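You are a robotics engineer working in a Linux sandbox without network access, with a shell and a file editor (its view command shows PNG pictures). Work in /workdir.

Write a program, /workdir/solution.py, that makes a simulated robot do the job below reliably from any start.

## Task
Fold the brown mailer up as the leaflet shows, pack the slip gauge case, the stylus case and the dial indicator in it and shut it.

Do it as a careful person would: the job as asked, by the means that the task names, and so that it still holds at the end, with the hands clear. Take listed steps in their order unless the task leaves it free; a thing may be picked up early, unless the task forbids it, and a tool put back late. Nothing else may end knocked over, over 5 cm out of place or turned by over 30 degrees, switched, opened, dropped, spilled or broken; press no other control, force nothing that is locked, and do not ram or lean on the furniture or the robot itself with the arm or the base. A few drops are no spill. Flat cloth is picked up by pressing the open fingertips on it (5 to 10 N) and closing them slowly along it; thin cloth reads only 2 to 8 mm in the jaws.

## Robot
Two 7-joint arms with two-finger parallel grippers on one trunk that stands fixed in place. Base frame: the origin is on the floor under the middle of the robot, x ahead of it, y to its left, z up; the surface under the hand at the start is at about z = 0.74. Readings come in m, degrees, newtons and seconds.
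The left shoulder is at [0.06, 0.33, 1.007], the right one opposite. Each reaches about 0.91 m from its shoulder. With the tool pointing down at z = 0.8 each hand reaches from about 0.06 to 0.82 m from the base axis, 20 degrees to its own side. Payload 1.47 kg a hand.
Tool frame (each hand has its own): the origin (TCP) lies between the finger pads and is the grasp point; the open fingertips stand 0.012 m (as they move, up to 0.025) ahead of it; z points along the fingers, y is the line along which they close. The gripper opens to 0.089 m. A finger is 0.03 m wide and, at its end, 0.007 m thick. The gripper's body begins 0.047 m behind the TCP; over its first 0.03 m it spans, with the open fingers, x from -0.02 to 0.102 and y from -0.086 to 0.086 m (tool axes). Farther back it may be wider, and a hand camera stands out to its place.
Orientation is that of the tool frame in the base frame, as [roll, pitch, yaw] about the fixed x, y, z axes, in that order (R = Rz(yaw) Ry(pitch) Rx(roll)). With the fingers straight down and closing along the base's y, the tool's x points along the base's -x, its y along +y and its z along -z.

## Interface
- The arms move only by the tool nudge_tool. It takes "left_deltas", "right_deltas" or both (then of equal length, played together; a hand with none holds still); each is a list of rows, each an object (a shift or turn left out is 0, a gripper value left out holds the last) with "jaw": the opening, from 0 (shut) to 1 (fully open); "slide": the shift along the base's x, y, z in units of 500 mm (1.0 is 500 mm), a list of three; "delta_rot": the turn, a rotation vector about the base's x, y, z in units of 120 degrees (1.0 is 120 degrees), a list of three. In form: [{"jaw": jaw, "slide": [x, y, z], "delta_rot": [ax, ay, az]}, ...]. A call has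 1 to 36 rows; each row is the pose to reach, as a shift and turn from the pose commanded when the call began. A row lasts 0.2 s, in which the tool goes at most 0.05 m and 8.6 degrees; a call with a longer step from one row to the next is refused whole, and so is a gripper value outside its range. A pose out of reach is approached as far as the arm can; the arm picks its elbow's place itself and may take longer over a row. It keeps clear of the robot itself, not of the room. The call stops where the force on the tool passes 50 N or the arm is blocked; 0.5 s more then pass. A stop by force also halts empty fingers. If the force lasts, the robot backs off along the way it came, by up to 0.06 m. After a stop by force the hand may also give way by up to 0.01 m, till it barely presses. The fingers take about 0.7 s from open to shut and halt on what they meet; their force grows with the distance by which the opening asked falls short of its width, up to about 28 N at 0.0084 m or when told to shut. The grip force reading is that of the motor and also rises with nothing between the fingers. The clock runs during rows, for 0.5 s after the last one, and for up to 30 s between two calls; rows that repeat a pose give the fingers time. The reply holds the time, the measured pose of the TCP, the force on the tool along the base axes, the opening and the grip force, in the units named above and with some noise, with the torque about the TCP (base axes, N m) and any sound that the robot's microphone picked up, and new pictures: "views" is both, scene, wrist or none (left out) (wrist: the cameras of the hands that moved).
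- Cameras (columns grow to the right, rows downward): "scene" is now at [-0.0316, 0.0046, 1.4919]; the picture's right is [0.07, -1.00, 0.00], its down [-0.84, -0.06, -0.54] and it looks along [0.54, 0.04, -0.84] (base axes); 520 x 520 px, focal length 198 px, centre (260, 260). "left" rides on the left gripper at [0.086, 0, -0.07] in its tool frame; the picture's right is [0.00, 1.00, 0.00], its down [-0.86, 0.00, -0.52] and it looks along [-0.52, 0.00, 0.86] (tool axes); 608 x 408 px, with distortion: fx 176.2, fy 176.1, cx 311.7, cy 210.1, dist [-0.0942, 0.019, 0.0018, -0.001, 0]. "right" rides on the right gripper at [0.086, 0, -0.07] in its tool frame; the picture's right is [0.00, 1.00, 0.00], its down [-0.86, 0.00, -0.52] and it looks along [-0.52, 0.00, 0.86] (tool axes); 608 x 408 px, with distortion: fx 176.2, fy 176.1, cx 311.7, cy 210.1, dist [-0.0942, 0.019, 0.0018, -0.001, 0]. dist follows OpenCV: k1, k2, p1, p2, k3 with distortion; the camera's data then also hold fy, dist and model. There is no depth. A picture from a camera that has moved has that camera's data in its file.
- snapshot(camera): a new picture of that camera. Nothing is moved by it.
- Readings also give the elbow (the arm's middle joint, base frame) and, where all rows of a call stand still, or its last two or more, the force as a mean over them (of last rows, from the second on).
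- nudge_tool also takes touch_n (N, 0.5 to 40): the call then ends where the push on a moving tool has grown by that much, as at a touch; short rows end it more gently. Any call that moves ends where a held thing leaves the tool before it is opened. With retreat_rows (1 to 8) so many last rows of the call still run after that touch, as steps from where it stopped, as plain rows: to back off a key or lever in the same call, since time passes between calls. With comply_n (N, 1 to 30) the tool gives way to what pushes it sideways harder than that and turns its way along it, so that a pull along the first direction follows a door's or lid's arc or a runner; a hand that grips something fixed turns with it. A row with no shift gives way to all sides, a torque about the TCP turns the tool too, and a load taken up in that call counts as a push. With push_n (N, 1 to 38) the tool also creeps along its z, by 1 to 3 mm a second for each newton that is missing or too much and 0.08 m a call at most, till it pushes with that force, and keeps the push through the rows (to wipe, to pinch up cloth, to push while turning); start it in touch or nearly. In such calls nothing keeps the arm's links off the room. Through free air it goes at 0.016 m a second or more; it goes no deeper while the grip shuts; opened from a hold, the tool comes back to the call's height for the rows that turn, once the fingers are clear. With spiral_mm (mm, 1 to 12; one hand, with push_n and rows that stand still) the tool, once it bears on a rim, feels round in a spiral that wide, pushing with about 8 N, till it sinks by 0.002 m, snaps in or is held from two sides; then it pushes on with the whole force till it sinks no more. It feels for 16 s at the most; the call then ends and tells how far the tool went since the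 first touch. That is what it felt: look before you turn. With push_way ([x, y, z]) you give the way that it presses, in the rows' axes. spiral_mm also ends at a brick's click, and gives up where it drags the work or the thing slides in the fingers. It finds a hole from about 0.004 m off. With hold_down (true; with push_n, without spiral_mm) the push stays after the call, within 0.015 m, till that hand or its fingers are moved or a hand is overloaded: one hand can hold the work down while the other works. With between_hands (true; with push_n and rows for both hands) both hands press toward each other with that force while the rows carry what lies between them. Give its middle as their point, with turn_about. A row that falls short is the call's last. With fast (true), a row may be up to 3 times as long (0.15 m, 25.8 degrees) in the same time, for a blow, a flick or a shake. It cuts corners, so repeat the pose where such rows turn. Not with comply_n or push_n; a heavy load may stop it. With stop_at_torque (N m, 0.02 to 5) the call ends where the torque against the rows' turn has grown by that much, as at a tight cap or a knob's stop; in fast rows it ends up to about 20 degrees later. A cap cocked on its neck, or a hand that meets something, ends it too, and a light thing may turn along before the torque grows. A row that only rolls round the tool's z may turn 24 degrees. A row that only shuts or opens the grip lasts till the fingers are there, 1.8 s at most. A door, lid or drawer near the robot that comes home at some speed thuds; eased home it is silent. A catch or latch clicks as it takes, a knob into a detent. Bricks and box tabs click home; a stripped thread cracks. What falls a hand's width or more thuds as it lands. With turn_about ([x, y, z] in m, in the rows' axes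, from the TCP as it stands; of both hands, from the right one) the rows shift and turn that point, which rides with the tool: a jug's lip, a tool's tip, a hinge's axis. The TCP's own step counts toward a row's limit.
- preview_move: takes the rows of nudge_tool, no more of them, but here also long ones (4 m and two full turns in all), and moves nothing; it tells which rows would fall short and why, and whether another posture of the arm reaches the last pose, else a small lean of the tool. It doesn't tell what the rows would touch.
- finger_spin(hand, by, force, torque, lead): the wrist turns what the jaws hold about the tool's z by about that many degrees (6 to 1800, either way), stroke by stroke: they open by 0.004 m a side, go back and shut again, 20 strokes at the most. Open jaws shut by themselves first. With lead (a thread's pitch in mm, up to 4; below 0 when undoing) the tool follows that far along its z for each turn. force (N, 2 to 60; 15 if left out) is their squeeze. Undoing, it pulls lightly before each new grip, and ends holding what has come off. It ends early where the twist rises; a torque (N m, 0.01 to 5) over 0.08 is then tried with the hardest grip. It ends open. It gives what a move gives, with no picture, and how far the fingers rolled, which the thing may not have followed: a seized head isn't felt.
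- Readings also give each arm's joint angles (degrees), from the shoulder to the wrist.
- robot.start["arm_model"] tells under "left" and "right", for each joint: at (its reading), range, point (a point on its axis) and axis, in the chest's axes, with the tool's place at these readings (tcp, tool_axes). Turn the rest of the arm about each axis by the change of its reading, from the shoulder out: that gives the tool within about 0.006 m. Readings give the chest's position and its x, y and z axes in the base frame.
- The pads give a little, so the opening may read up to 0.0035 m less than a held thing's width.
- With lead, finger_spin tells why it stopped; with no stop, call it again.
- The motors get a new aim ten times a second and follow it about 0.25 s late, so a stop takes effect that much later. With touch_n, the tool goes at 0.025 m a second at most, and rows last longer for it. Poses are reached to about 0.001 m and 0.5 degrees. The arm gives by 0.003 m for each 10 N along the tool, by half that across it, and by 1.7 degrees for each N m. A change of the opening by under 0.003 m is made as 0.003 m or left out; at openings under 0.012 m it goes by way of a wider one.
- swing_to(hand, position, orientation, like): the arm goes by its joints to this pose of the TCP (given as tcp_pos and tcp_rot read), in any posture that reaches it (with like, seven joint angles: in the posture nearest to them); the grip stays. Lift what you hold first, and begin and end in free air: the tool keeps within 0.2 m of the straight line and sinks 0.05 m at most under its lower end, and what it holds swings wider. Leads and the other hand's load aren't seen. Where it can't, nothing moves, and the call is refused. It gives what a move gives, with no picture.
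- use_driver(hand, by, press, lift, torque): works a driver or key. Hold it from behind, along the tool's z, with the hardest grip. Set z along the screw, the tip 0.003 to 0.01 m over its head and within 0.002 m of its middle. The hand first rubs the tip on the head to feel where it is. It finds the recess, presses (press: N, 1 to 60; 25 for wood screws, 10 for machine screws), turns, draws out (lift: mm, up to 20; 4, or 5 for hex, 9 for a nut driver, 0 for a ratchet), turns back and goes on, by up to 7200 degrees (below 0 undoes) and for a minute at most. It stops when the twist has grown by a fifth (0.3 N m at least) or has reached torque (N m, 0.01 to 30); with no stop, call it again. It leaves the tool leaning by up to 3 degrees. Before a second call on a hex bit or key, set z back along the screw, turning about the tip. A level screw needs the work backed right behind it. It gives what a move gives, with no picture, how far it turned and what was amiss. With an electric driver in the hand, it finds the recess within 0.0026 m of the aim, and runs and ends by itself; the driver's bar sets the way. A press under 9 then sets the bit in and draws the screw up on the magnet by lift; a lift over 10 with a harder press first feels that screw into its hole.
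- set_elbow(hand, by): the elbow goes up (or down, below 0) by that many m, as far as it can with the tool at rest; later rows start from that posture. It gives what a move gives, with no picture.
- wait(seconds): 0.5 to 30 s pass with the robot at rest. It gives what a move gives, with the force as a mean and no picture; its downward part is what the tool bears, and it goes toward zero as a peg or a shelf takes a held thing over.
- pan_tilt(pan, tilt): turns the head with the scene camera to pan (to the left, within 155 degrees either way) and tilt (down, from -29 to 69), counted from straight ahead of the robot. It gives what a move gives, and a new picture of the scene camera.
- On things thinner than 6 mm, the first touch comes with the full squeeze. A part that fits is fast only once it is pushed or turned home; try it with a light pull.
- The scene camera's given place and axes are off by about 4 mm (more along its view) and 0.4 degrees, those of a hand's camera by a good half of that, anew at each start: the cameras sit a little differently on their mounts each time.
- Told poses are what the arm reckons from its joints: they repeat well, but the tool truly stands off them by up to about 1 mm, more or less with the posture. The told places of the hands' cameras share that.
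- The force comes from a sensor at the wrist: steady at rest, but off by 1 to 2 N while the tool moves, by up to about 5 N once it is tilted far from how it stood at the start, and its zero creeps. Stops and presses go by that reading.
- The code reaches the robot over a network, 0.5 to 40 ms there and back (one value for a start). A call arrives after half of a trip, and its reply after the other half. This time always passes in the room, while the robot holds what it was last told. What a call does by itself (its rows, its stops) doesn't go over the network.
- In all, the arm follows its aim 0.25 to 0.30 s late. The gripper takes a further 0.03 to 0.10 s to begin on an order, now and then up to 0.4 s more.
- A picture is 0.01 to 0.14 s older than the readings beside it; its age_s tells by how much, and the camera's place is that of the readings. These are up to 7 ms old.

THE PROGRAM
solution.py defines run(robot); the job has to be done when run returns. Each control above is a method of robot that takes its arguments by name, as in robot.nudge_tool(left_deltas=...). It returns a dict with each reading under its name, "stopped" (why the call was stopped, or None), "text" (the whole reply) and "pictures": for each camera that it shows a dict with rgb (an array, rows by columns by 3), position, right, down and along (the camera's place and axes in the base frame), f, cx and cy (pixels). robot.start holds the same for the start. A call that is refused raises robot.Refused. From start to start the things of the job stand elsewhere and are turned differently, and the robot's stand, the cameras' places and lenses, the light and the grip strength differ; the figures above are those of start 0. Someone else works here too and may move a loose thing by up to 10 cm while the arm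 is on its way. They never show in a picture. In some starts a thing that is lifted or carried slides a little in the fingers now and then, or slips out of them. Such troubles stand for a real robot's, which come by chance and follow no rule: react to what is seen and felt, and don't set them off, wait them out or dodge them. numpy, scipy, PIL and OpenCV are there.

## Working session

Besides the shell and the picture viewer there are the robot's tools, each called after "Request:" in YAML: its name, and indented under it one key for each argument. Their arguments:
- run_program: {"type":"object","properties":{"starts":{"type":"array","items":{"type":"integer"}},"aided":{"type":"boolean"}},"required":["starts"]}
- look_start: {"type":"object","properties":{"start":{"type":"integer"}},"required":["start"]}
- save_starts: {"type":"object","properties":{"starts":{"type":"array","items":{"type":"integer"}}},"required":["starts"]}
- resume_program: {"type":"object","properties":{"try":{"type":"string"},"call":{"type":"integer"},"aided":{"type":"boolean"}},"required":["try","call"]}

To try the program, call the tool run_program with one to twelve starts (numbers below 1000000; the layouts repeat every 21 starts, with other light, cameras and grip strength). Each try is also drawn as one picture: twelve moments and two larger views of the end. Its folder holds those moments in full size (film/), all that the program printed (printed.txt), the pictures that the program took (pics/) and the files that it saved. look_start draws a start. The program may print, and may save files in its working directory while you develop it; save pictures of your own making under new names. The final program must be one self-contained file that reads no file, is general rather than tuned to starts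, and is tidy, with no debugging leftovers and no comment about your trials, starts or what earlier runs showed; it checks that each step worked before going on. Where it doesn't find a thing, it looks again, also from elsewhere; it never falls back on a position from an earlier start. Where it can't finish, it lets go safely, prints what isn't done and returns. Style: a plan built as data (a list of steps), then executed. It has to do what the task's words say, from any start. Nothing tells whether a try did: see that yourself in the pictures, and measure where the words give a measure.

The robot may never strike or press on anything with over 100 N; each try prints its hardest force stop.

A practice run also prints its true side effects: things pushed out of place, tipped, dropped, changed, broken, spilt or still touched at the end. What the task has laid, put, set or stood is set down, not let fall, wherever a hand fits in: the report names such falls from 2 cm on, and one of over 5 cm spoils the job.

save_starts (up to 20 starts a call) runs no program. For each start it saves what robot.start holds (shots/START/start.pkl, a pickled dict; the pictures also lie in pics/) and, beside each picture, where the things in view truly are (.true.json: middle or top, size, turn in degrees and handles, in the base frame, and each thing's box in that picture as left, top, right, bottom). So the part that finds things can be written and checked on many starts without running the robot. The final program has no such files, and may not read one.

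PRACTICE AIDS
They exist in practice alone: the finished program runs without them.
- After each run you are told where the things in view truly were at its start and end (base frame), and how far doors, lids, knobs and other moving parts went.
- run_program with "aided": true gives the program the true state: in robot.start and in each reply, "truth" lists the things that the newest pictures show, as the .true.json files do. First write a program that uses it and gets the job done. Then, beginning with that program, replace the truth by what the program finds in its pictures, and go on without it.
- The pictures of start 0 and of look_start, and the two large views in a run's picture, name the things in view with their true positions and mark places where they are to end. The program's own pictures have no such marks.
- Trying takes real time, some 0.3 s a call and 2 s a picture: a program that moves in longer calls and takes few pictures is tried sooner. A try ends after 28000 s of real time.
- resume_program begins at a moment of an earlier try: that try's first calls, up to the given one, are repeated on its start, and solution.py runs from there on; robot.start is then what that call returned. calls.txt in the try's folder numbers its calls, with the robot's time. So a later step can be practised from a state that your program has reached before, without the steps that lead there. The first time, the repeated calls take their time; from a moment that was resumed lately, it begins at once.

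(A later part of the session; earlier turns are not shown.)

Request:
run_program:
  starts: [230,231,232,233,234,235,236,237,238,239,240,241]
  aided: true

```text
start 230: the program ran to its end; ended at 633 s after 352 calls; force stops 0; side effects: none; picture: runs/072_start230/film.png
truly, at the start (base frame, m): brown mailer middle [0.605, -0.089, 0.741], turned 54.0 degrees; slip gauge case middle [0.407, -0.362, 0.749], turned -168.0 degrees; brown mailer inside top [0.602, -0.087, 0.743], turned 54.0 degrees; stylus case middle [0.589, -0.384, 0.748], turned 68.0 degrees; dial indicator middle [0.439, 0.321, 0.748], turned -124.0 degrees; brown mailer right lid wing middle [0.52, 0.111, 0.741], turned to 0.0 degrees (shut 90.0, open 0.0); brown mailer tuck flap middle [0.383, 0.074, 0.741], turned to -0.0 degrees (shut 90.0, open 0.0); brown mailer lid middle [0.454, 0.021, 0.741], turned to -0.0 degrees (shut 90.0, open 0.0); brown mailer right back ear middle [0.602, 0.065, 0.741], turned to 0.0 degrees (shut 90.0, open 0.0); brown mailer back wall middle [0.529, -0.033, 0.741], turned to -0.0 degrees (shut 90.0, open 0.0); brown mailer left lid wing middle [0.388, -0.068, 0.741], turned to 0.0 degrees (shut 90.0, open 0.0); brown mailer left inner wall middle [0.485, -0.252, 0.741], turned to 0.0 degrees (shut 90.0, open 0.0); brown mailer left wall top middle [0.506, -0.224, 0.741], turned to 0.0 degrees (shut 90.0, open 0.0); brown mailer left back ear middle [0.458, -0.133, 0.741], turned to 0.0 degrees (shut 90.0, open 0.0); brown mailer right outer wall middle [0.682, 0.017, 0.741], turned to 0.0 degrees (shut 90.0, open 0.0); brown mailer left outer wall middle [0.527, -0.195, 0.741], turned to 0.0 degrees (shut 90.0, open 0.0)
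truly, at the end (base frame, m): brown mailer left wall top middle [0.493, 0.087, 0.806], turned to 92.4 degrees (shut 90.0, open 0.0); brown mailer right wall top middle [0.495, -0.104, 0.806], turned to 91.3 degrees (shut 90.0, open 0.0); brown mailer left lid wing middle [0.494, 0.079, 0.78], turned to 89.1 degrees (shut 90.0, open 0.0); brown mailer right lid wing middle [0.495, -0.096, 0.78], turned to 88.0 degrees (shut 90.0, open 0.0); brown mailer left outer wall middle [0.493, 0.09, 0.774], turned to 89.6 degrees (shut 90.0, open 0.0); brown mailer right outer wall middle [0.495, -0.107, 0.774], turned to 89.6 degrees (shut 90.0, open 0.0); brown mailer left inner wall middle [0.494, 0.083, 0.774], turned to 86.9 degrees (shut 90.0, open 0.0); brown mailer right inner wall middle [0.495, -0.1, 0.774], turned to 89.1 degrees (shut 90.0, open 0.0); brown mailer lid middle [0.494, -0.008, 0.804], turned to 91.0 degrees (shut 90.0, open 0.0); brown mailer front wall middle [0.432, -0.009, 0.774], turned to 89.2 degrees (shut 90.0, open 0.0); brown mailer tuck flap middle [0.435, -0.009, 0.773], turned to 88.6 degrees (shut 90.0, open 0.0); brown mailer back wall middle [0.555, -0.008, 0.774], turned to 91.2 degrees (shut 90.0, open 0.0)
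truly, parts that move: brown mailer right lid wing turns from 90 (shut) to 0 (open) degrees: 0 at the start, -3.9 to 90.8 on the way, 88 at the end; brown mailer tuck flap turns from 90 (shut) to 0 (open) degrees: -0 at the start, -0.2 to 121.9 on the way, 88.6 at the end; brown mailer lid turns from 90 (shut) to 0 (open) degrees: -0 at the start, -3.6 to 91 on the way, 91 at the end; brown mailer right back ear turns from 90 (shut) to 0 (open) degrees: 0 at the start, -6.4 to 172 on the way, 89.5 at the end; brown mailer back wall turns from 90 (shut) to 0 (open) degrees: -0 at the start, -0.1 to 91.2 on the way, 91.2 at the end; brown mailer left lid wing turns from 90 (shut) to 0 (open) degrees: 0 at the start, -4.7 to 90.4 on the way, 89.1 at the end; brown mailer left inner wall turns from 90 (shut) to 0 (open) degrees: 0 at the start, 0 to 109.7 on the way, 86.9 at the end; brown mailer left wall top turns from 90 (shut) to 0 (open) degrees: 0 at the start, -0.7 to 99 on the way, 92.4 at the end
The mailer is folded, packed and shut.

start 231: the program ran to its end; ended at 563 s after 323 calls; force stops 0; side effects: none; picture: runs/072_start231/film.png
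truly, at the start (base frame, m): brown mailer middle [0.456, -0.012, 0.741], turned -80.0 degrees; slip gauge case middle [0.395, -0.264, 0.749], turned -12.0 degrees; brown mailer inside top [0.46, -0.012, 0.743], turned -80.0 degrees; stylus case middle [0.587, -0.245, 0.748], turned 27.0 degrees; dial indicator middle [0.487, 0.352, 0.748], turned 144.0 degrees; brown mailer right inner wall middle [0.492, -0.211, 0.741], turned to 0.0 degrees (shut 90.0, open 0.0); brown mailer right wall top middle [0.485, -0.176, 0.741], turned to 0.0 degrees (shut 90.0, open 0.0); brown mailer right outer wall middle [0.479, -0.141, 0.741], turned to 0.0 degrees (shut 90.0, open 0.0); brown mailer right front ear middle [0.386, -0.149, 0.741], turned to -0.0 degrees (shut 90.0, open 0.0); brown mailer right back ear middle [0.569, -0.116, 0.741], turned to 0.0 degrees (shut 90.0, open 0.0); brown mailer left inner wall middle [0.42, 0.187, 0.741], turned to 0.0 degrees (shut 90.0, open 0.0); brown mailer left wall top middle [0.426, 0.152, 0.741], turned to 0.0 degrees (shut 90.0, open 0.0); brown mailer left outer wall middle [0.432, 0.117, 0.741], turned to 0.0 degrees (shut 90.0, open 0.0); brown mailer left back ear middle [0.525, 0.125, 0.741], turned to 0.0 degrees (shut 90.0, open 0.0); brown mailer left front ear middle [0.343, 0.092, 0.741], turned to -0.0 degrees (shut 90.0, open 0.0); brown mailer right lid wing middle [0.66, -0.088, 0.741], turned to 0.0 degrees (shut 90.0, open 0.0)
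truly, at the end (base frame, m): brown mailer left wall top middle [0.501, 0.084, 0.806], turned to 91.7 degrees (shut 90.0, open 0.0); brown mailer right wall top middle [0.499, -0.106, 0.806], turned to 91.9 degrees (shut 90.0, open 0.0); brown mailer left lid wing middle [0.502, 0.076, 0.78], turned to 89.1 degrees (shut 90.0, open 0.0); brown mailer left outer wall middle [0.501, 0.087, 0.774], turned to 89.6 degrees (shut 90.0, open 0.0); brown mailer right lid wing middle [0.499, -0.099, 0.78], turned to 88.9 degrees (shut 90.0, open 0.0); brown mailer right outer wall middle [0.499, -0.11, 0.774], turned to 89.6 degrees (shut 90.0, open 0.0); brown mailer left inner wall middle [0.501, 0.08, 0.774], turned to 87.6 degrees (shut 90.0, open 0.0); brown mailer right inner wall middle [0.499, -0.103, 0.774], turned to 87.6 degrees (shut 90.0, open 0.0); brown mailer lid middle [0.5, -0.011, 0.804], turned to 91.0 degrees (shut 90.0, open 0.0); brown mailer front wall middle [0.438, -0.01, 0.774], turned to 89.2 degrees (shut 90.0, open 0.0); brown mailer tuck flap middle [0.441, -0.01, 0.773], turned to 88.6 degrees (shut 90.0, open 0.0); brown mailer back wall middle [0.561, -0.012, 0.774], turned to 91.2 degrees (shut 90.0, open 0.0)
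truly, parts that move: brown mailer right inner wall turns from 90 (shut) to 0 (open) degrees: 0 at the start, 0 to 109.4 on the way, 87.6 at the end; brown mailer right wall top turns from 90 (shut) to 0 (open) degrees: 0 at the start, 0 to 98.8 on the way, 91.9 at the end; brown mailer right outer wall turns from 90 (shut) to 0 (open) degrees: 0 at the start, 0 to 90.4 on the way, 89.6 at the end; brown mailer right front ear turns from 90 (shut) to 0 (open) degrees: -0 at the start, -1.3 to 172 on the way, 89.6 at the end; brown mailer right back ear turns from 90 (shut) to 0 (open) degrees: 0 at the start, -6.7 to 172 on the way, 89.5 at the end; brown mailer left inner wall turns from 90 (shut) to 0 (open) degrees: 0 at the start, 0 to 102.3 on the way, 87.6 at the end; brown mailer left wall top turns from 90 (shut) to 0 (open) degrees: 0 at the start, -0.7 to 98.4 on the way, 91.7 at the end; brown mailer left outer wall turns from 90 (shut) to 0 (open) degrees: 0 at the start, -0.1 to 90.4 on the way, 89.6 at the end
The mailer is folded, packed and shut.

start 232: the program ran to its end; ended at 602 s after 343 calls; force stops 0; side effects: none; picture: runs/072_start232/film.png
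truly, at the start (base frame, m): brown mailer middle [0.583, -0.014, 0.741], turned -20.0 degrees; slip gauge case middle [0.483, -0.229, 0.749], turned 106.0 degrees; brown mailer inside top [0.585, -0.01, 0.743], turned -20.0 degrees; stylus case middle [0.623, -0.306, 0.748], turned 90.0 degrees; dial indicator middle [0.478, 0.34, 0.748], turned -24.0 degrees; brown mailer left back ear middle [0.5, 0.115, 0.741], turned to 0.0 degrees (shut 90.0, open 0.0); brown mailer left lid wing middle [0.543, 0.2, 0.741], turned to 0.0 degrees (shut 90.0, open 0.0); brown mailer left inner wall middle [0.393, 0.055, 0.741], turned to 0.0 degrees (shut 90.0, open 0.0); brown mailer left wall top middle [0.427, 0.043, 0.741], turned to 0.0 degrees (shut 90.0, open 0.0); brown mailer left outer wall middle [0.46, 0.031, 0.741], turned to 0.0 degrees (shut 90.0, open 0.0); brown mailer front wall middle [0.552, -0.102, 0.741], turned to 0.0 degrees (shut 90.0, open 0.0); brown mailer left front ear middle [0.437, -0.059, 0.741], turned to -0.0 degrees (shut 90.0, open 0.0); brown mailer back wall middle [0.616, 0.075, 0.741], turned to -0.0 degrees (shut 90.0, open 0.0); brown mailer lid middle [0.647, 0.162, 0.741], turned to -0.0 degrees (shut 90.0, open 0.0); brown mailer right front ear middle [0.667, -0.142, 0.741], turned to -0.0 degrees (shut 90.0, open 0.0); brown mailer tuck flap middle [0.677, 0.245, 0.741], turned to -0.0 degrees (shut 90.0, open 0.0)
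truly, at the end (base frame, m): brown mailer left wall top middle [0.499, 0.086, 0.806], turned to 91.7 degrees (shut 90.0, open 0.0); brown mailer right wall top middle [0.5, -0.104, 0.806], turned to 92.5 degrees (shut 90.0, open 0.0); brown mailer left lid wing middle [0.5, 0.078, 0.78], turned to 89.1 degrees (shut 90.0, open 0.0); brown mailer right lid wing middle [0.501, -0.097, 0.78], turned to 88.2 degrees (shut 90.0, open 0.0); brown mailer left outer wall middle [0.499, 0.089, 0.774], turned to 89.6 degrees (shut 90.0, open 0.0); brown mailer right outer wall middle [0.5, -0.108, 0.774], turned to 89.6 degrees (shut 90.0, open 0.0); brown mailer left inner wall middle [0.499, 0.082, 0.774], turned to 87.7 degrees (shut 90.0, open 0.0); brown mailer right inner wall middle [0.5, -0.101, 0.774], turned to 87.6 degrees (shut 90.0, open 0.0); brown mailer lid middle [0.5, -0.009, 0.804], turned to 91.0 degrees (shut 90.0, open 0.0); brown mailer front wall middle [0.438, -0.01, 0.774], turned to 89.2 degrees (shut 90.0, open 0.0); brown mailer tuck flap middle [0.441, -0.01, 0.773], turned to 88.6 degrees (shut 90.0, open 0.0); brown mailer back wall middle [0.561, -0.009, 0.774], turned to 91.2 degrees (shut 90.0, open 0.0)
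truly, parts that move: brown mailer left back ear turns from 90 (shut) to 0 (open) degrees: 0 at the start, -6.5 to 172 on the way, 89.6 at the end; brown mailer left lid wing turns from 90 (shut) to 0 (open) degrees: 0 at the start, -5 to 91.5 on the way, 89.1 at the end; brown mailer left inner wall turns from 90 (shut) to 0 (open) degrees: 0 at the start, 0 to 102.7 on the way, 87.7 at the end; brown mailer left wall top turns from 90 (shut) to 0 (open) degrees: 0 at the start, -0.7 to 98.1 on the way, 91.7 at the end; brown mailer left outer wall turns from 90 (shut) to 0 (open) degrees: 0 at the start, 0 to 90.5 on the way, 89.6 at the end; brown mailer front wall turns from 90 (shut) to 0 (open) degrees: 0 at the start, 0 to 135 on the way, 89.2 at the end; brown mailer left front ear turns from 90 (shut) to 0 (open) degrees: -0 at the start, -1.3 to 172 on the way, 89.5 at the end; brown mailer back wall turns from 90 (shut) to 0 (open) degrees: -0 at the start, -0.2 to 91.2 on the way, 91.2 at the end
The mailer is folded, packed and shut.

start 233: the program ran to its end; ended at 584 s after 331 calls; force stops 0; side effects: none; picture: runs/072_start233/film.png
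truly, at the start (base frame, m): brown mailer middle [0.531, -0.12, 0.741], turned -57.0 degrees; slip gauge case middle [0.764, -0.301, 0.749], turned 99.0 degrees; brown mailer inside top [0.534, -0.118, 0.743], turned -57.0 degrees; stylus case middle [0.611, -0.393, 0.748], turned 36.0 degrees; dial indicator middle [0.665, 0.35, 0.748], turned -178.0 degrees; brown mailer right front ear middle [0.52, -0.273, 0.741], turned to -0.0 degrees (shut 90.0, open 0.0); brown mailer left inner wall middle [0.421, 0.05, 0.741], turned to 0.0 degrees (shut 90.0, open 0.0); brown mailer front wall middle [0.452, -0.171, 0.741], turned to 0.0 degrees (shut 90.0, open 0.0); brown mailer left wall top middle [0.44, 0.02, 0.741], turned to 0.0 degrees (shut 90.0, open 0.0); brown mailer left outer wall middle [0.459, -0.01, 0.741], turned to 0.0 degrees (shut 90.0, open 0.0); brown mailer right outer wall middle [0.602, -0.23, 0.741], turned to 0.0 degrees (shut 90.0, open 0.0); brown mailer left front ear middle [0.386, -0.068, 0.741], turned to -0.0 degrees (shut 90.0, open 0.0); brown mailer right wall top middle [0.622, -0.26, 0.741], turned to 0.0 degrees (shut 90.0, open 0.0); brown mailer left back ear middle [0.542, 0.033, 0.741], turned to 0.0 degrees (shut 90.0, open 0.0); brown mailer right inner wall middle [0.641, -0.289, 0.741], turned to 0.0 degrees (shut 90.0, open 0.0); brown mailer left lid wing middle [0.627, 0.075, 0.741], turned to 0.0 degrees (shut 90.0, open 0.0)
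truly, at the end (base frame, m): brown mailer left wall top middle [0.498, 0.087, 0.806], turned to 92.5 degrees (shut 90.0, open 0.0); brown mailer right wall top middle [0.497, -0.103, 0.806], turned to 90.9 degrees (shut 90.0, open 0.0); brown mailer left lid wing middle [0.498, 0.079, 0.78], turned to 89.1 degrees (shut 90.0, open 0.0); brown mailer right lid wing middle [0.498, -0.095, 0.78], turned to 89.1 degrees (shut 90.0, open 0.0); brown mailer left outer wall middle [0.498, 0.091, 0.774], turned to 89.6 degrees (shut 90.0, open 0.0); brown mailer right outer wall middle [0.497, -0.107, 0.774], turned to 89.6 degrees (shut 90.0, open 0.0); brown mailer left inner wall middle [0.498, 0.083, 0.774], turned to 86.9 degrees (shut 90.0, open 0.0); brown mailer right inner wall middle [0.497, -0.099, 0.774], turned to 88.5 degrees (shut 90.0, open 0.0); brown mailer lid middle [0.498, -0.008, 0.804], turned to 91.0 degrees (shut 90.0, open 0.0); brown mailer front wall middle [0.436, -0.008, 0.774], turned to 89.2 degrees (shut 90.0, open 0.0); brown mailer tuck flap middle [0.439, -0.008, 0.773], turned to 88.6 degrees (shut 90.0, open 0.0); brown mailer back wall middle [0.558, -0.008, 0.774], turned to 91.2 degrees (shut 90.0, open 0.0)
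truly, parts that move: brown mailer right front ear turns from 90 (shut) to 0 (open) degrees: -0 at the start, -0.6 to 172 on the way, 89.5 at the end; brown mailer left inner wall turns from 90 (shut) to 0 (open) degrees: 0 at the start, 0 to 107.1 on the way, 86.9 at the end; brown mailer front wall turns from 90 (shut) to 0 (open) degrees: 0 at the start, 0 to 134.5 on the way, 89.2 at the end; brown mailer left wall top turns from 90 (shut) to 0 (open) degrees: 0 at the start, -0.7 to 98.4 on the way, 92.5 at the end; brown mailer left outer wall turns from 90 (shut) to 0 (open) degrees: 0 at the start, -0.1 to 90.4 on the way, 89.6 at the end; brown mailer right outer wall turns from 90 (shut) to 0 (open) degrees: 0 at the start, -0.1 to 90.4 on the way, 89.6 at the end; brown mailer left front ear turns from 90 (shut) to 0 (open) degrees: -0 at the start, -0.6 to 172 on the way, 89.5 at the end; brown mailer right wall top turns from 90 (shut) to 0 (open) degrees: 0 at the start, 0 to 98.4 on the way, 90.9 at the end
The mailer is folded, packed and shut.

start 234: the program ran to its end; ended at 602 s after 337 calls; force stops 0; side effects: none; picture: runs/072_start234/film.png
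truly, at the start (base frame, m): brown mailer middle [0.568, -0.117, 0.741], turned -140.0 degrees; slip gauge case middle [0.354, -0.309, 0.749], turned 143.0 degrees; brown mailer inside top [0.571, -0.12, 0.743], turned -140.0 degrees; stylus case middle [0.469, -0.378, 0.748], turned 73.0 degrees; dial indicator middle [0.4, 0.201, 0.748], turned 48.0 degrees; brown mailer right back ear middle [0.534, -0.267, 0.741], turned to 0.0 degrees (shut 90.0, open 0.0); brown mailer right inner wall middle [0.413, -0.247, 0.741], turned to 0.0 degrees (shut 90.0, open 0.0); brown mailer right lid wing middle [0.603, -0.332, 0.741], turned to 0.0 degrees (shut 90.0, open 0.0); brown mailer right wall top middle [0.44, -0.224, 0.741], turned to 0.0 degrees (shut 90.0, open 0.0); brown mailer right outer wall middle [0.468, -0.201, 0.741], turned to 0.0 degrees (shut 90.0, open 0.0); brown mailer front wall middle [0.508, -0.045, 0.741], turned to 0.0 degrees (shut 90.0, open 0.0); brown mailer left front ear middle [0.603, 0.032, 0.741], turned to -0.0 degrees (shut 90.0, open 0.0); brown mailer right front ear middle [0.415, -0.124, 0.741], turned to -0.0 degrees (shut 90.0, open 0.0); brown mailer back wall middle [0.629, -0.19, 0.741], turned to -0.0 degrees (shut 90.0, open 0.0); brown mailer lid middle [0.688, -0.261, 0.741], turned to -0.0 degrees (shut 90.0, open 0.0); brown mailer left outer wall middle [0.669, -0.034, 0.741], turned to 0.0 degrees (shut 90.0, open 0.0)
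truly, at the end (base frame, m): brown mailer left wall top middle [0.471, 0.085, 0.807], turned to 89.7 degrees (shut 90.0, open 0.0); brown mailer right wall top middle [0.472, -0.106, 0.806], turned to 93.1 degrees (shut 90.0, open 0.0); brown mailer left lid wing middle [0.472, 0.077, 0.78], turned to 89.1 degrees (shut 90.0, open 0.0); brown mailer right lid wing middle [0.472, -0.098, 0.78], turned to 88.0 degrees (shut 90.0, open 0.0); brown mailer left outer wall middle [0.471, 0.088, 0.774], turned to 89.6 degrees (shut 90.0, open 0.0); brown mailer right outer wall middle [0.472, -0.109, 0.774], turned to 89.6 degrees (shut 90.0, open 0.0); brown mailer left inner wall middle [0.471, 0.081, 0.775], turned to 89.7 degrees (shut 90.0, open 0.0); brown mailer right inner wall middle [0.472, -0.102, 0.774], turned to 87.3 degrees (shut 90.0, open 0.0); brown mailer lid middle [0.472, -0.01, 0.804], turned to 91.0 degrees (shut 90.0, open 0.0); brown mailer front wall middle [0.41, -0.011, 0.774], turned to 89.2 degrees (shut 90.0, open 0.0); brown mailer tuck flap middle [0.413, -0.011, 0.773], turned to 88.6 degrees (shut 90.0, open 0.0); brown mailer back wall middle [0.532, -0.01, 0.774], turned to 91.2 degrees (shut 90.0, open 0.0); leaflet middle [0.769, 0.39, 0.873], turned -104.0 degrees
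truly, parts that move: brown mailer right back ear turns from 90 (shut) to 0 (open) degrees: 0 at the start, -6.5 to 172 on the way, 89.5 at the end; brown mailer right inner wall turns from 90 (shut) to 0 (open) degrees: 0 at the start, -0.1 to 105.7 on the way, 87.3 at the end; brown mailer right lid wing turns from 90 (shut) to 0 (open) degrees: 0 at the start, -4.5 to 90 on the way, 88 at the end; brown mailer right wall top turns from 90 (shut) to 0 (open) degrees: 0 at the start, 0 to 98.8 on the way, 93.1 at the end; brown mailer right outer wall turns from 90 (shut) to 0 (open) degrees: 0 at the start, -0.1 to 90.4 on the way, 89.6 at the end; brown mailer front wall turns from 90 (shut) to 0 (open) degrees: 0 at the start, 0 to 135 on the way, 89.2 at the end; brown mailer left front ear turns from 90 (shut) to 0 (open) degrees: -0 at the start, -1.2 to 172 on the way, 89.5 at the end; brown mailer right front ear turns from 90 (shut) to 0 (open) degrees: -0 at the start, -1.2 to 172 on the way, 89.5 at the end
The mailer is folded, packed and shut.

start 235: the program ran to its end; ended at 629 s after 350 calls; force stops 0; side effects: none; picture: runs/072_start235/film.png
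truly, at the start (base frame, m): brown mailer middle [0.517, 0.112, 0.741], turned 45.0 degrees; slip gauge case middle [0.506, -0.218, 0.749], turned 51.0 degrees; brown mailer inside top [0.514, 0.115, 0.743], turned 45.0 degrees; stylus case middle [0.638, -0.21, 0.748], turned 12.0 degrees; dial indicator middle [0.465, 0.409, 0.748], turned 56.0 degrees; brown mailer right back ear middle [0.537, 0.264, 0.741], turned to 0.0 degrees (shut 90.0, open 0.0); brown mailer right lid wing middle [0.462, 0.323, 0.741], turned to 0.0 degrees (shut 90.0, open 0.0); brown mailer right wall top middle [0.634, 0.231, 0.741], turned to 0.0 degrees (shut 90.0, open 0.0); brown mailer right outer wall middle [0.609, 0.205, 0.741], turned to 0.0 degrees (shut 90.0, open 0.0); brown mailer right inner wall middle [0.659, 0.256, 0.741], turned to 0.0 degrees (shut 90.0, open 0.0); brown mailer back wall middle [0.45, 0.178, 0.741], turned to -0.0 degrees (shut 90.0, open 0.0); brown mailer lid middle [0.384, 0.243, 0.741], turned to -0.0 degrees (shut 90.0, open 0.0); brown mailer left front ear middle [0.497, -0.04, 0.741], turned to -0.0 degrees (shut 90.0, open 0.0); brown mailer left inner wall middle [0.375, -0.032, 0.741], turned to 0.0 degrees (shut 90.0, open 0.0); brown mailer left wall top middle [0.4, -0.007, 0.741], turned to 0.0 degrees (shut 90.0, open 0.0); brown mailer left outer wall middle [0.425, 0.019, 0.741], turned to 0.0 degrees (shut 90.0, open 0.0)
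truly, at the end (base frame, m): brown mailer left wall top middle [0.503, 0.086, 0.806], turned to 92.6 degrees (shut 90.0, open 0.0); brown mailer right wall top middle [0.498, -0.104, 0.806], turned to 91.8 degrees (shut 90.0, open 0.0); brown mailer left lid wing middle [0.504, 0.078, 0.78], turned to 89.1 degrees (shut 90.0, open 0.0); brown mailer right lid wing middle [0.499, -0.097, 0.78], turned to 88.8 degrees (shut 90.0, open 0.0); brown mailer left outer wall middle [0.503, 0.089, 0.774], turned to 89.6 degrees (shut 90.0, open 0.0); brown mailer right outer wall middle [0.498, -0.108, 0.774], turned to 89.6 degrees (shut 90.0, open 0.0); brown mailer left inner wall middle [0.503, 0.082, 0.774], turned to 86.8 degrees (shut 90.0, open 0.0); brown mailer right inner wall middle [0.498, -0.101, 0.774], turned to 87.8 degrees (shut 90.0, open 0.0); brown mailer lid middle [0.501, -0.009, 0.804], turned to 91.1 degrees (shut 90.0, open 0.0); brown mailer front wall middle [0.439, -0.007, 0.774], turned to 89.2 degrees (shut 90.0, open 0.0); brown mailer tuck flap middle [0.442, -0.007, 0.773], turned to 88.6 degrees (shut 90.0, open 0.0); brown mailer back wall middle [0.561, -0.011, 0.774], turned to 91.1 degrees (shut 90.0, open 0.0)
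truly, parts that move: brown mailer right back ear turns from 90 (shut) to 0 (open) degrees: 0 at the start, -5.8 to 172 on the way, 89.5 at the end; brown mailer right lid wing turns from 90 (shut) to 0 (open) degrees: 0 at the start, -4.5 to 90.9 on the way, 88.8 at the end; brown mailer right wall top turns from 90 (shut) to 0 (open) degrees: 0 at the start, 0 to 98.4 on the way, 91.8 at the end; brown mailer right outer wall turns from 90 (shut) to 0 (open) degrees: 0 at the start, 0 to 90.4 on the way, 89.6 at the end; brown mailer right inner wall turns from 90 (shut) to 0 (open) degrees: 0 at the start, 0 to 106.2 on the way, 87.8 at the end; brown mailer back wall turns from 90 (shut) to 0 (open) degrees: -0 at the start, -0.1 to 91.2 on the way, 91.1 at the end; brown mailer lid turns from 90 (shut) to 0 (open) degrees: -0 at the start, -2.3 to 91.1 on the way, 91.1 at the end; brown mailer left front ear turns from 90 (shut) to 0 (open) degrees: -0 at the start, -0 to 172 on the way, 89.5 at the end
The mailer is folded, packed and shut.

start 236: the program ran to its end; ended at 610 s after 337 calls; force stops 0; side effects: none; picture: runs/072_start236/film.png
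truly, at the start (base frame, m): brown mailer middle [0.533, 0.061, 0.741], turned -72.0 degrees; slip gauge case middle [0.455, -0.161, 0.749], turned -162.0 degrees; brown mailer inside top [0.537, 0.063, 0.743], turned -72.0 degrees; stylus case middle [0.38, -0.051, 0.748], turned -154.0 degrees; dial indicator middle [0.654, 0.424, 0.748], turned 61.0 degrees; brown mailer right front ear middle [0.483, -0.084, 0.741], turned to -0.0 degrees (shut 90.0, open 0.0); brown mailer right wall top middle [0.585, -0.097, 0.741], turned to 0.0 degrees (shut 90.0, open 0.0); brown mailer right inner wall middle [0.596, -0.131, 0.741], turned to 0.0 degrees (shut 90.0, open 0.0); brown mailer right outer wall middle [0.574, -0.063, 0.741], turned to 0.0 degrees (shut 90.0, open 0.0); brown mailer left inner wall middle [0.47, 0.254, 0.741], turned to 0.0 degrees (shut 90.0, open 0.0); brown mailer left front ear middle [0.407, 0.149, 0.741], turned to -0.0 degrees (shut 90.0, open 0.0); brown mailer left wall top middle [0.481, 0.22, 0.741], turned to 0.0 degrees (shut 90.0, open 0.0); brown mailer front wall middle [0.444, 0.032, 0.741], turned to 0.0 degrees (shut 90.0, open 0.0); brown mailer left outer wall middle [0.492, 0.186, 0.741], turned to 0.0 degrees (shut 90.0, open 0.0); brown mailer left back ear middle [0.583, 0.207, 0.741], turned to 0.0 degrees (shut 90.0, open 0.0); brown mailer right back ear middle [0.659, -0.026, 0.741], turned to 0.0 degrees (shut 90.0, open 0.0)
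truly, at the end (base frame, m): brown mailer left wall top middle [0.504, 0.085, 0.806], turned to 92.4 degrees (shut 90.0, open 0.0); brown mailer right wall top middle [0.502, -0.106, 0.806], turned to 92.8 degrees (shut 90.0, open 0.0); brown mailer left lid wing middle [0.504, 0.077, 0.78], turned to 89.0 degrees (shut 90.0, open 0.0); brown mailer right lid wing middle [0.502, -0.098, 0.78], turned to 88.0 degrees (shut 90.0, open 0.0); brown mailer left outer wall middle [0.504, 0.088, 0.774], turned to 89.6 degrees (shut 90.0, open 0.0); brown mailer right outer wall middle [0.502, -0.109, 0.774], turned to 89.6 degrees (shut 90.0, open 0.0); brown mailer left inner wall middle [0.504, 0.081, 0.774], turned to 87.0 degrees (shut 90.0, open 0.0); brown mailer right inner wall middle [0.502, -0.102, 0.774], turned to 87.6 degrees (shut 90.0, open 0.0); brown mailer lid middle [0.503, -0.01, 0.804], turned to 91.0 degrees (shut 90.0, open 0.0); brown mailer front wall middle [0.441, -0.01, 0.774], turned to 89.2 degrees (shut 90.0, open 0.0); brown mailer tuck flap middle [0.444, -0.01, 0.773], turned to 88.6 degrees (shut 90.0, open 0.0); brown mailer back wall middle [0.564, -0.011, 0.774], turned to 91.2 degrees (shut 90.0, open 0.0)
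truly, parts that move: brown mailer right front ear turns from 90 (shut) to 0 (open) degrees: -0 at the start, -0.9 to 172 on the way, 89.6 at the end; brown mailer right wall top turns from 90 (shut) to 0 (open) degrees: 0 at the start, 0 to 98.1 on the way, 92.8 at the end; brown mailer right inner wall turns from 90 (shut) to 0 (open) degrees: 0 at the start, 0 to 108.8 on the way, 87.6 at the end; brown mailer right outer wall turns from 90 (shut) to 0 (open) degrees: 0 at the start, 0 to 90.4 on the way, 89.6 at the end; brown mailer left inner wall turns from 90 (shut) to 0 (open) degrees: 0 at the start, 0 to 109.5 on the way, 87 at the end; brown mailer left front ear turns from 90 (shut) to 0 (open) degrees: -0 at the start, -0.9 to 172 on the way, 89.5 at the end; brown mailer left wall top turns from 90 (shut) to 0 (open) degrees: 0 at the start, -0.8 to 98.4 on the way, 92.4 at the end; brown mailer front wall turns from 90 (shut) to 0 (open) degrees: 0 at the start, 0 to 134.7 on the way, 89.2 at the end
Could not take hold of the wings: the fingers do not get astride the wings.
The mailer is folded, packed and shut.

start 237: the program ran to its end; ended at 639 s after 377 calls; force stops 0; side effects: none; picture: runs/072_start237/film.png
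truly, at the start (base frame, m): brown mailer middle [0.475, -0.025, 0.741], turned -41.0 degrees; slip gauge case middle [0.553, -0.343, 0.749], turned 88.0 degrees; brown mailer inside top [0.478, -0.022, 0.743], turned -41.0 degrees; stylus case middle [0.404, -0.259, 0.748], turned 49.0 degrees; dial indicator middle [0.562, 0.285, 0.748], turned 18.0 degrees; brown mailer left back ear middle [0.443, 0.125, 0.741], turned to 0.0 degrees (shut 90.0, open 0.0); brown mailer left lid wing middle [0.513, 0.189, 0.741], turned to 0.0 degrees (shut 90.0, open 0.0); brown mailer left outer wall middle [0.376, 0.06, 0.741], turned to 0.0 degrees (shut 90.0, open 0.0); brown mailer left wall top middle [0.349, 0.084, 0.741], turned to 0.0 degrees (shut 90.0, open 0.0); brown mailer left inner wall middle [0.322, 0.107, 0.741], turned to 0.0 degrees (shut 90.0, open 0.0); brown mailer back wall middle [0.537, 0.046, 0.741], turned to -0.0 degrees (shut 90.0, open 0.0); brown mailer lid middle [0.597, 0.116, 0.741], turned to -0.0 degrees (shut 90.0, open 0.0); brown mailer left front ear middle [0.322, -0.015, 0.741], turned to -0.0 degrees (shut 90.0, open 0.0); brown mailer right front ear middle [0.507, -0.176, 0.741], turned to -0.0 degrees (shut 90.0, open 0.0); brown mailer front wall middle [0.414, -0.096, 0.741], turned to 0.0 degrees (shut 90.0, open 0.0); brown mailer tuck flap middle [0.655, 0.183, 0.741], turned to -0.0 degrees (shut 90.0, open 0.0)
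truly, at the end (base frame, m): brown mailer left wall top middle [0.505, 0.086, 0.806], turned to 93.2 degrees (shut 90.0, open 0.0); brown mailer right wall top middle [0.498, -0.105, 0.806], turned to 92.7 degrees (shut 90.0, open 0.0); brown mailer left lid wing middle [0.505, 0.078, 0.78], turned to 89.1 degrees (shut 90.0, open 0.0); brown mailer right lid wing middle [0.498, -0.097, 0.78], turned to 88.8 degrees (shut 90.0, open 0.0); brown mailer left outer wall middle [0.505, 0.089, 0.774], turned to 89.6 degrees (shut 90.0, open 0.0); brown mailer right outer wall middle [0.498, -0.108, 0.774], turned to 89.6 degrees (shut 90.0, open 0.0); brown mailer left inner wall middle [0.505, 0.082, 0.774], turned to 86.2 degrees (shut 90.0, open 0.0); brown mailer right inner wall middle [0.498, -0.101, 0.774], turned to 86.9 degrees (shut 90.0, open 0.0); brown mailer lid middle [0.502, -0.009, 0.804], turned to 91.0 degrees (shut 90.0, open 0.0); brown mailer front wall middle [0.44, -0.007, 0.774], turned to 89.2 degrees (shut 90.0, open 0.0); brown mailer tuck flap middle [0.443, -0.007, 0.773], turned to 88.6 degrees (shut 90.0, open 0.0); brown mailer back wall middle [0.562, -0.012, 0.774], turned to 91.2 degrees (shut 90.0, open 0.0)
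truly, parts that move: brown mailer left back ear turns from 90 (shut) to 0 (open) degrees: 0 at the start, -6 to 172 on the way, 89.5 at the end; brown mailer left lid wing turns from 90 (shut) to 0 (open) degrees: 0 at the start, -5 to 91.1 on the way, 89.1 at the end; brown mailer left outer wall turns from 90 (shut) to 0 (open) degrees: 0 at the start, -0.2 to 90.4 on the way, 89.6 at the end; brown mailer left wall top turns from 90 (shut) to 0 (open) degrees: 0 at the start, -0.8 to 98.9 on the way, 93.2 at the end; brown mailer left inner wall turns from 90 (shut) to 0 (open) degrees: 0 at the start, 0 to 100.6 on the way, 86.2 at the end; brown mailer back wall turns from 90 (shut) to 0 (open) degrees: -0 at the start, -0.2 to 91.2 on the way, 91.2 at the end; brown mailer lid turns from 90 (shut) to 0 (open) degrees: -0 at the start, -2.8 to 91 on the way, 91 at the end; brown mailer left front ear turns from 90 (shut) to 0 (open) degrees: -0 at the start, -0.5 to 172 on the way, 89.5 at the end
Could not make room and slide the blank to the work place: the slip gauge case slipped out of the fingers.
Could not pack the slip gauge case: the slip gauge case slipped out of the fingers.
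The mailer is folded, packed and shut.

start 238: the program ran to its end; ended at 574 s after 322 calls; force stops 0; side effects: none; picture: runs/072_start238/film.png
truly, at the start (base frame, m): brown mailer middle [0.46, 0.044, 0.741], turned -85.0 degrees; slip gauge case middle [0.461, -0.329, 0.749], turned 128.0 degrees; brown mailer inside top [0.464, 0.045, 0.743], turned -85.0 degrees; stylus case middle [0.682, -0.268, 0.748], turned -74.0 degrees; dial indicator middle [0.582, 0.28, 0.748], turned 108.0 degrees; brown mailer right inner wall middle [0.476, -0.157, 0.741], turned to 0.0 degrees (shut 90.0, open 0.0); brown mailer right wall top middle [0.473, -0.122, 0.741], turned to 0.0 degrees (shut 90.0, open 0.0); brown mailer right front ear middle [0.377, -0.085, 0.741], turned to -0.0 degrees (shut 90.0, open 0.0); brown mailer right outer wall middle [0.47, -0.086, 0.741], turned to 0.0 degrees (shut 90.0, open 0.0); brown mailer left outer wall middle [0.45, 0.175, 0.741], turned to 0.0 degrees (shut 90.0, open 0.0); brown mailer left wall top middle [0.447, 0.211, 0.741], turned to 0.0 degrees (shut 90.0, open 0.0); brown mailer left inner wall middle [0.444, 0.246, 0.741], turned to 0.0 degrees (shut 90.0, open 0.0); brown mailer left back ear middle [0.543, 0.174, 0.741], turned to 0.0 degrees (shut 90.0, open 0.0); brown mailer left front ear middle [0.358, 0.159, 0.741], turned to -0.0 degrees (shut 90.0, open 0.0); brown mailer right back ear middle [0.562, -0.07, 0.741], turned to 0.0 degrees (shut 90.0, open 0.0); brown mailer back wall middle [0.554, 0.052, 0.741], turned to -0.0 degrees (shut 90.0, open 0.0)
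truly, at the end (base frame, m): brown mailer left wall top middle [0.497, 0.085, 0.806], turned to 91.2 degrees (shut 90.0, open 0.0); brown mailer right wall top middle [0.499, -0.105, 0.806], turned to 92.5 degrees (shut 90.0, open 0.0); brown mailer right lid wing middle [0.5, -0.098, 0.78], turned to 88.4 degrees (shut 90.0, open 0.0); brown mailer left lid wing middle [0.498, 0.077, 0.78], turned to 89.1 degrees (shut 90.0, open 0.0); brown mailer left outer wall middle [0.497, 0.089, 0.774], turned to 89.6 degrees (shut 90.0, open 0.0); brown mailer right outer wall middle [0.499, -0.108, 0.774], turned to 89.6 degrees (shut 90.0, open 0.0); brown mailer left inner wall middle [0.497, 0.081, 0.774], turned to 88.2 degrees (shut 90.0, open 0.0); brown mailer right inner wall middle [0.499, -0.102, 0.774], turned to 87.6 degrees (shut 90.0, open 0.0); brown mailer lid middle [0.498, -0.01, 0.804], turned to 91.0 degrees (shut 90.0, open 0.0); brown mailer front wall middle [0.436, -0.011, 0.774], turned to 89.2 degrees (shut 90.0, open 0.0); brown mailer tuck flap middle [0.439, -0.011, 0.773], turned to 88.6 degrees (shut 90.0, open 0.0); brown mailer back wall middle [0.559, -0.009, 0.774], turned to 91.2 degrees (shut 90.0, open 0.0)
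truly, parts that move: brown mailer right inner wall turns from 90 (shut) to 0 (open) degrees: 0 at the start, 0 to 109 on the way, 87.6 at the end; brown mailer right wall top turns from 90 (shut) to 0 (open) degrees: 0 at the start, 0 to 98.8 on the way, 92.5 at the end; brown mailer right front ear turns from 90 (shut) to 0 (open) degrees: -0 at the start, -0.4 to 172 on the way, 89.5 at the end; brown mailer right outer wall turns from 90 (shut) to 0 (open) degrees: 0 at the start, -0.1 to 90.4 on the way, 89.6 at the end; brown mailer left outer wall turns from 90 (shut) to 0 (open) degrees: 0 at the start, -0.1 to 90.4 on the way, 89.6 at the end; brown mailer left wall top turns from 90 (shut) to 0 (open) degrees: 0 at the start, -0.7 to 99.1 on the way, 91.2 at the end; brown mailer left inner wall turns from 90 (shut) to 0 (open) degrees: 0 at the start, 0 to 109.2 on the way, 88.2 at the end; brown mailer left back ear turns from 90 (shut) to 0 (open) degrees: 0 at the start, -5.9 to 172 on the way, 89.6 at the end
The mailer is folded, packed and shut.

start 239: the program ran to its end; ended at 626 s after 363 calls; force stops 0; side effects: none; picture: runs/072_start239/film.png
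truly, at the start (base frame, m): brown mailer middle [0.46, 0.08, 0.741], turned -57.0 degrees; slip gauge case middle [0.344, -0.241, 0.749], turned 14.0 degrees; brown mailer inside top [0.463, 0.083, 0.743], turned -57.0 degrees; stylus case middle [0.541, -0.206, 0.748], turned 148.0 degrees; dial indicator middle [0.421, 0.407, 0.748], turned 74.0 degrees; brown mailer left lid wing middle [0.557, 0.275, 0.741], turned to 0.0 degrees (shut 90.0, open 0.0); brown mailer left back ear middle [0.471, 0.234, 0.741], turned to 0.0 degrees (shut 90.0, open 0.0); brown mailer lid middle [0.616, 0.181, 0.741], turned to -0.0 degrees (shut 90.0, open 0.0); brown mailer right front ear middle [0.448, -0.073, 0.741], turned to -0.0 degrees (shut 90.0, open 0.0); brown mailer tuck flap middle [0.691, 0.23, 0.741], turned to -0.0 degrees (shut 90.0, open 0.0); brown mailer back wall middle [0.539, 0.131, 0.741], turned to -0.0 degrees (shut 90.0, open 0.0); brown mailer front wall middle [0.381, 0.03, 0.741], turned to 0.0 degrees (shut 90.0, open 0.0); brown mailer left outer wall middle [0.389, 0.191, 0.741], turned to 0.0 degrees (shut 90.0, open 0.0); brown mailer left wall top middle [0.369, 0.221, 0.741], turned to 0.0 degrees (shut 90.0, open 0.0); brown mailer left inner wall middle [0.35, 0.25, 0.741], turned to 0.0 degrees (shut 90.0, open 0.0); brown mailer right outer wall middle [0.53, -0.03, 0.741], turned to 0.0 degrees (shut 90.0, open 0.0)
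truly, at the end (base frame, m): brown mailer left wall top middle [0.498, 0.086, 0.806], turned to 90.4 degrees (shut 90.0, open 0.0); brown mailer right wall top middle [0.499, -0.104, 0.806], turned to 90.7 degrees (shut 90.0, open 0.0); brown mailer left lid wing middle [0.499, 0.078, 0.78], turned to 89.1 degrees (shut 90.0, open 0.0); brown mailer right lid wing middle [0.5, -0.096, 0.78], turned to 89.0 degrees (shut 90.0, open 0.0); brown mailer left outer wall middle [0.498, 0.089, 0.774], turned to 89.6 degrees (shut 90.0, open 0.0); brown mailer right outer wall middle [0.499, -0.108, 0.774], turned to 89.6 degrees (shut 90.0, open 0.0); brown mailer left inner wall middle [0.498, 0.082, 0.774], turned to 88.9 degrees (shut 90.0, open 0.0); brown mailer right inner wall middle [0.499, -0.1, 0.774], turned to 88.7 degrees (shut 90.0, open 0.0); brown mailer lid middle [0.499, -0.009, 0.804], turned to 91.0 degrees (shut 90.0, open 0.0); brown mailer front wall middle [0.437, -0.01, 0.774], turned to 89.2 degrees (shut 90.0, open 0.0); brown mailer tuck flap middle [0.44, -0.009, 0.773], turned to 88.6 degrees (shut 90.0, open 0.0); brown mailer back wall middle [0.56, -0.009, 0.774], turned to 91.2 degrees (shut 90.0, open 0.0)
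truly, parts that move: brown mailer left lid wing turns from 90 (shut) to 0 (open) degrees: 0 at the start, -4.8 to 90.8 on the way, 89.1 at the end; brown mailer left back ear turns from 90 (shut) to 0 (open) degrees: 0 at the start, -6.6 to 172 on the way, 89.6 at the end; brown mailer lid turns from 90 (shut) to 0 (open) degrees: -0 at the start, -2.5 to 91 on the way, 91 at the end; brown mailer right front ear turns from 90 (shut) to 0 (open) degrees: -0 at the start, -0.7 to 172 on the way, 89.5 at the end; brown mailer tuck flap turns from 90 (shut) to 0 (open) degrees: -0 at the start, -0.2 to 120.9 on the way, 88.6 at the end; brown mailer back wall turns from 90 (shut) to 0 (open) degrees: -0 at the start, -0.2 to 91.2 on the way, 91.2 at the end; brown mailer front wall turns from 90 (shut) to 0 (open) degrees: 0 at the start, 0 to 134.6 on the way, 89.2 at the end; brown mailer left outer wall turns from 90 (shut) to 0 (open) degrees: 0 at the start, 0 to 90.4 on the way, 89.6 at the end
Could not make room and slide the blank to the work place: the dial indicator slipped out of the fingers.
The mailer is folded, packed and shut.

start 240: the program ran to its end; ended at 569 s after 322 calls; force stops 0; side effects: none; picture: runs/072_start240/film.png
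truly, at the start (base frame, m): brown mailer middle [0.468, -0.032, 0.741], turned -106.0 degrees; slip gauge case middle [0.486, -0.341, 0.749], turned -47.0 degrees; brown mailer inside top [0.472, -0.033, 0.743], turned -106.0 degrees; stylus case middle [0.707, -0.271, 0.748], turned -86.0 degrees; dial indicator middle [0.556, 0.395, 0.748], turned 161.0 degrees; brown mailer left front ear middle [0.413, 0.112, 0.741], turned to -0.0 degrees (shut 90.0, open 0.0); brown mailer left outer wall middle [0.505, 0.094, 0.741], turned to 0.0 degrees (shut 90.0, open 0.0); brown mailer left wall top middle [0.515, 0.128, 0.741], turned to 0.0 degrees (shut 90.0, open 0.0); brown mailer left inner wall middle [0.525, 0.162, 0.741], turned to 0.0 degrees (shut 90.0, open 0.0); brown mailer front wall middle [0.378, -0.006, 0.741], turned to 0.0 degrees (shut 90.0, open 0.0); brown mailer left back ear middle [0.591, 0.06, 0.741], turned to 0.0 degrees (shut 90.0, open 0.0); brown mailer back wall middle [0.559, -0.058, 0.741], turned to -0.0 degrees (shut 90.0, open 0.0); brown mailer right inner wall middle [0.412, -0.226, 0.741], turned to 0.0 degrees (shut 90.0, open 0.0); brown mailer right wall top middle [0.422, -0.192, 0.741], turned to 0.0 degrees (shut 90.0, open 0.0); brown mailer right outer wall middle [0.432, -0.158, 0.741], turned to 0.0 degrees (shut 90.0, open 0.0); brown mailer left lid wing middle [0.679, 0.023, 0.741], turned to 0.0 degrees (shut 90.0, open 0.0)
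truly, at the end (base frame, m): brown mailer left wall top middle [0.498, 0.086, 0.806], turned to 91.0 degrees (shut 90.0, open 0.0); brown mailer right wall top middle [0.497, -0.105, 0.806], turned to 91.2 degrees (shut 90.0, open 0.0); brown mailer left lid wing middle [0.499, 0.078, 0.78], turned to 89.1 degrees (shut 90.0, open 0.0); brown mailer right lid wing middle [0.498, -0.097, 0.78], turned to 89.1 degrees (shut 90.0, open 0.0); brown mailer left outer wall middle [0.498, 0.089, 0.774], turned to 89.6 degrees (shut 90.0, open 0.0); brown mailer right outer wall middle [0.497, -0.108, 0.774], turned to 89.6 degrees (shut 90.0, open 0.0); brown mailer left inner wall middle [0.498, 0.082, 0.774], turned to 88.4 degrees (shut 90.0, open 0.0); brown mailer right inner wall middle [0.497, -0.101, 0.774], turned to 88.1 degrees (shut 90.0, open 0.0); brown mailer lid middle [0.498, -0.009, 0.804], turned to 91.0 degrees (shut 90.0, open 0.0); brown mailer front wall middle [0.436, -0.009, 0.774], turned to 89.2 degrees (shut 90.0, open 0.0); brown mailer tuck flap middle [0.439, -0.009, 0.773], turned to 88.6 degrees (shut 90.0, open 0.0); brown mailer back wall middle [0.559, -0.01, 0.774], turned to 91.2 degrees (shut 90.0, open 0.0)
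truly, parts that move: brown mailer left front ear turns from 90 (shut) to 0 (open) degrees: -0 at the start, -1.8 to 172 on the way, 89.5 at the end; brown mailer left outer wall turns from 90 (shut) to 0 (open) degrees: 0 at the start, -0.1 to 90.4 on the way, 89.6 at the end; brown mailer left wall top turns from 90 (shut) to 0 (open) degrees: 0 at the start, -0.6 to 98.2 on the way, 91 at the end; brown mailer left inner wall turns from 90 (shut) to 0 (open) degrees: 0 at the start, 0 to 103.3 on the way, 88.4 at the end; brown mailer front wall turns from 90 (shut) to 0 (open) degrees: 0 at the start, 0 to 135.7 on the way, 89.2 at the end; brown mailer left back ear turns from 90 (shut) to 0 (open) degrees: 0 at the start, -6.1 to 172 on the way, 89.6 at the end; brown mailer back wall turns from 90 (shut) to 0 (open) degrees: -0 at the start, -0 to 91.2 on the way, 91.2 at the end; brown mailer right inner wall turns from 90 (shut) to 0 (open) degrees: 0 at the start, -0.1 to 101.2 on the way, 88.1 at the end
The mailer is folded, packed and shut.

start 241: the program ran to its end; ended at 596 s after 342 calls; force stops 0; side effects: none; picture: runs/072_start241/film.png
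truly, at the start (base frame, m): brown mailer middle [0.538, 0.05, 0.741], turned -105.0 degrees; slip gauge case middle [0.395, -0.307, 0.749], turned 161.0 degrees; brown mailer inside top [0.542, 0.049, 0.743], turned -105.0 degrees; stylus case middle [0.561, -0.338, 0.748], turned 43.0 degrees; dial indicator middle [0.404, 0.35, 0.748], turned 21.0 degrees; brown mailer right inner wall middle [0.485, -0.145, 0.741], turned to 0.0 degrees (shut 90.0, open 0.0); brown mailer right wall top middle [0.494, -0.111, 0.741], turned to 0.0 degrees (shut 90.0, open 0.0); brown mailer right outer wall middle [0.504, -0.076, 0.741], turned to 0.0 degrees (shut 90.0, open 0.0); brown mailer right front ear middle [0.416, -0.044, 0.741], turned to -0.0 degrees (shut 90.0, open 0.0); brown mailer front wall middle [0.447, 0.075, 0.741], turned to 0.0 degrees (shut 90.0, open 0.0); brown mailer left front ear middle [0.48, 0.193, 0.741], turned to -0.0 degrees (shut 90.0, open 0.0); brown mailer left outer wall middle [0.572, 0.177, 0.741], turned to 0.0 degrees (shut 90.0, open 0.0); brown mailer right back ear middle [0.595, -0.092, 0.741], turned to 0.0 degrees (shut 90.0, open 0.0); brown mailer left wall top middle [0.581, 0.211, 0.741], turned to 0.0 degrees (shut 90.0, open 0.0); brown mailer left inner wall middle [0.59, 0.246, 0.741], turned to 0.0 degrees (shut 90.0, open 0.0); brown mailer back wall middle [0.629, 0.026, 0.741], turned to -0.0 degrees (shut 90.0, open 0.0)
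truly, at the end (base frame, m): brown mailer left wall top middle [0.502, 0.084, 0.806], turned to 92.6 degrees (shut 90.0, open 0.0); brown mailer right wall top middle [0.5, -0.107, 0.806], turned to 92.1 degrees (shut 90.0, open 0.0); brown mailer left lid wing middle [0.503, 0.076, 0.78], turned to 89.1 degrees (shut 90.0, open 0.0); brown mailer left outer wall middle [0.503, 0.087, 0.774], turned to 89.6 degrees (shut 90.0, open 0.0); brown mailer right lid wing middle [0.5, -0.099, 0.78], turned to 88.0 degrees (shut 90.0, open 0.0); brown mailer left inner wall middle [0.502, 0.08, 0.774], turned to 86.8 degrees (shut 90.0, open 0.0); brown mailer right outer wall middle [0.5, -0.11, 0.774], turned to 89.6 degrees (shut 90.0, open 0.0); brown mailer right inner wall middle [0.5, -0.103, 0.774], turned to 88.3 degrees (shut 90.0, open 0.0); brown mailer lid middle [0.501, -0.011, 0.804], turned to 91.0 degrees (shut 90.0, open 0.0); brown mailer front wall middle [0.439, -0.011, 0.774], turned to 89.2 degrees (shut 90.0, open 0.0); brown mailer tuck flap middle [0.442, -0.011, 0.773], turned to 88.6 degrees (shut 90.0, open 0.0); brown mailer back wall middle [0.562, -0.012, 0.774], turned to 91.2 degrees (shut 90.0, open 0.0)
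truly, parts that move: brown mailer right inner wall turns from 90 (shut) to 0 (open) degrees: 0 at the start, 0 to 109.4 on the way, 88.3 at the end; brown mailer right wall top turns from 90 (shut) to 0 (open) degrees: 0 at the start, 0 to 98.2 on the way, 92.1 at the end; brown mailer right outer wall turns from 90 (shut) to 0 (open) degrees: 0 at the start, -0.1 to 90.4 on the way, 89.6 at the end; brown mailer right front ear turns from 90 (shut) to 0 (open) degrees: -0 at the start, -1.1 to 172 on the way, 89.5 at the end; brown mailer front wall turns from 90 (shut) to 0 (open) degrees: 0 at the start, 0 to 134.8 on the way, 89.2 at the end; brown mailer left front ear turns from 90 (shut) to 0 (open) degrees: -0 at the start, -1.1 to 172 on the way, 89.5 at the end; brown mailer left outer wall turns from 90 (shut) to 0 (open) degrees: 0 at the start, 0 to 90.4 on the way, 89.6 at the end; brown mailer right back ear turns from 90 (shut) to 0 (open) degrees: 0 at the start, -5.7 to 172 on the way, 89.6 at the end
The mailer is folded, packed and shut.
```

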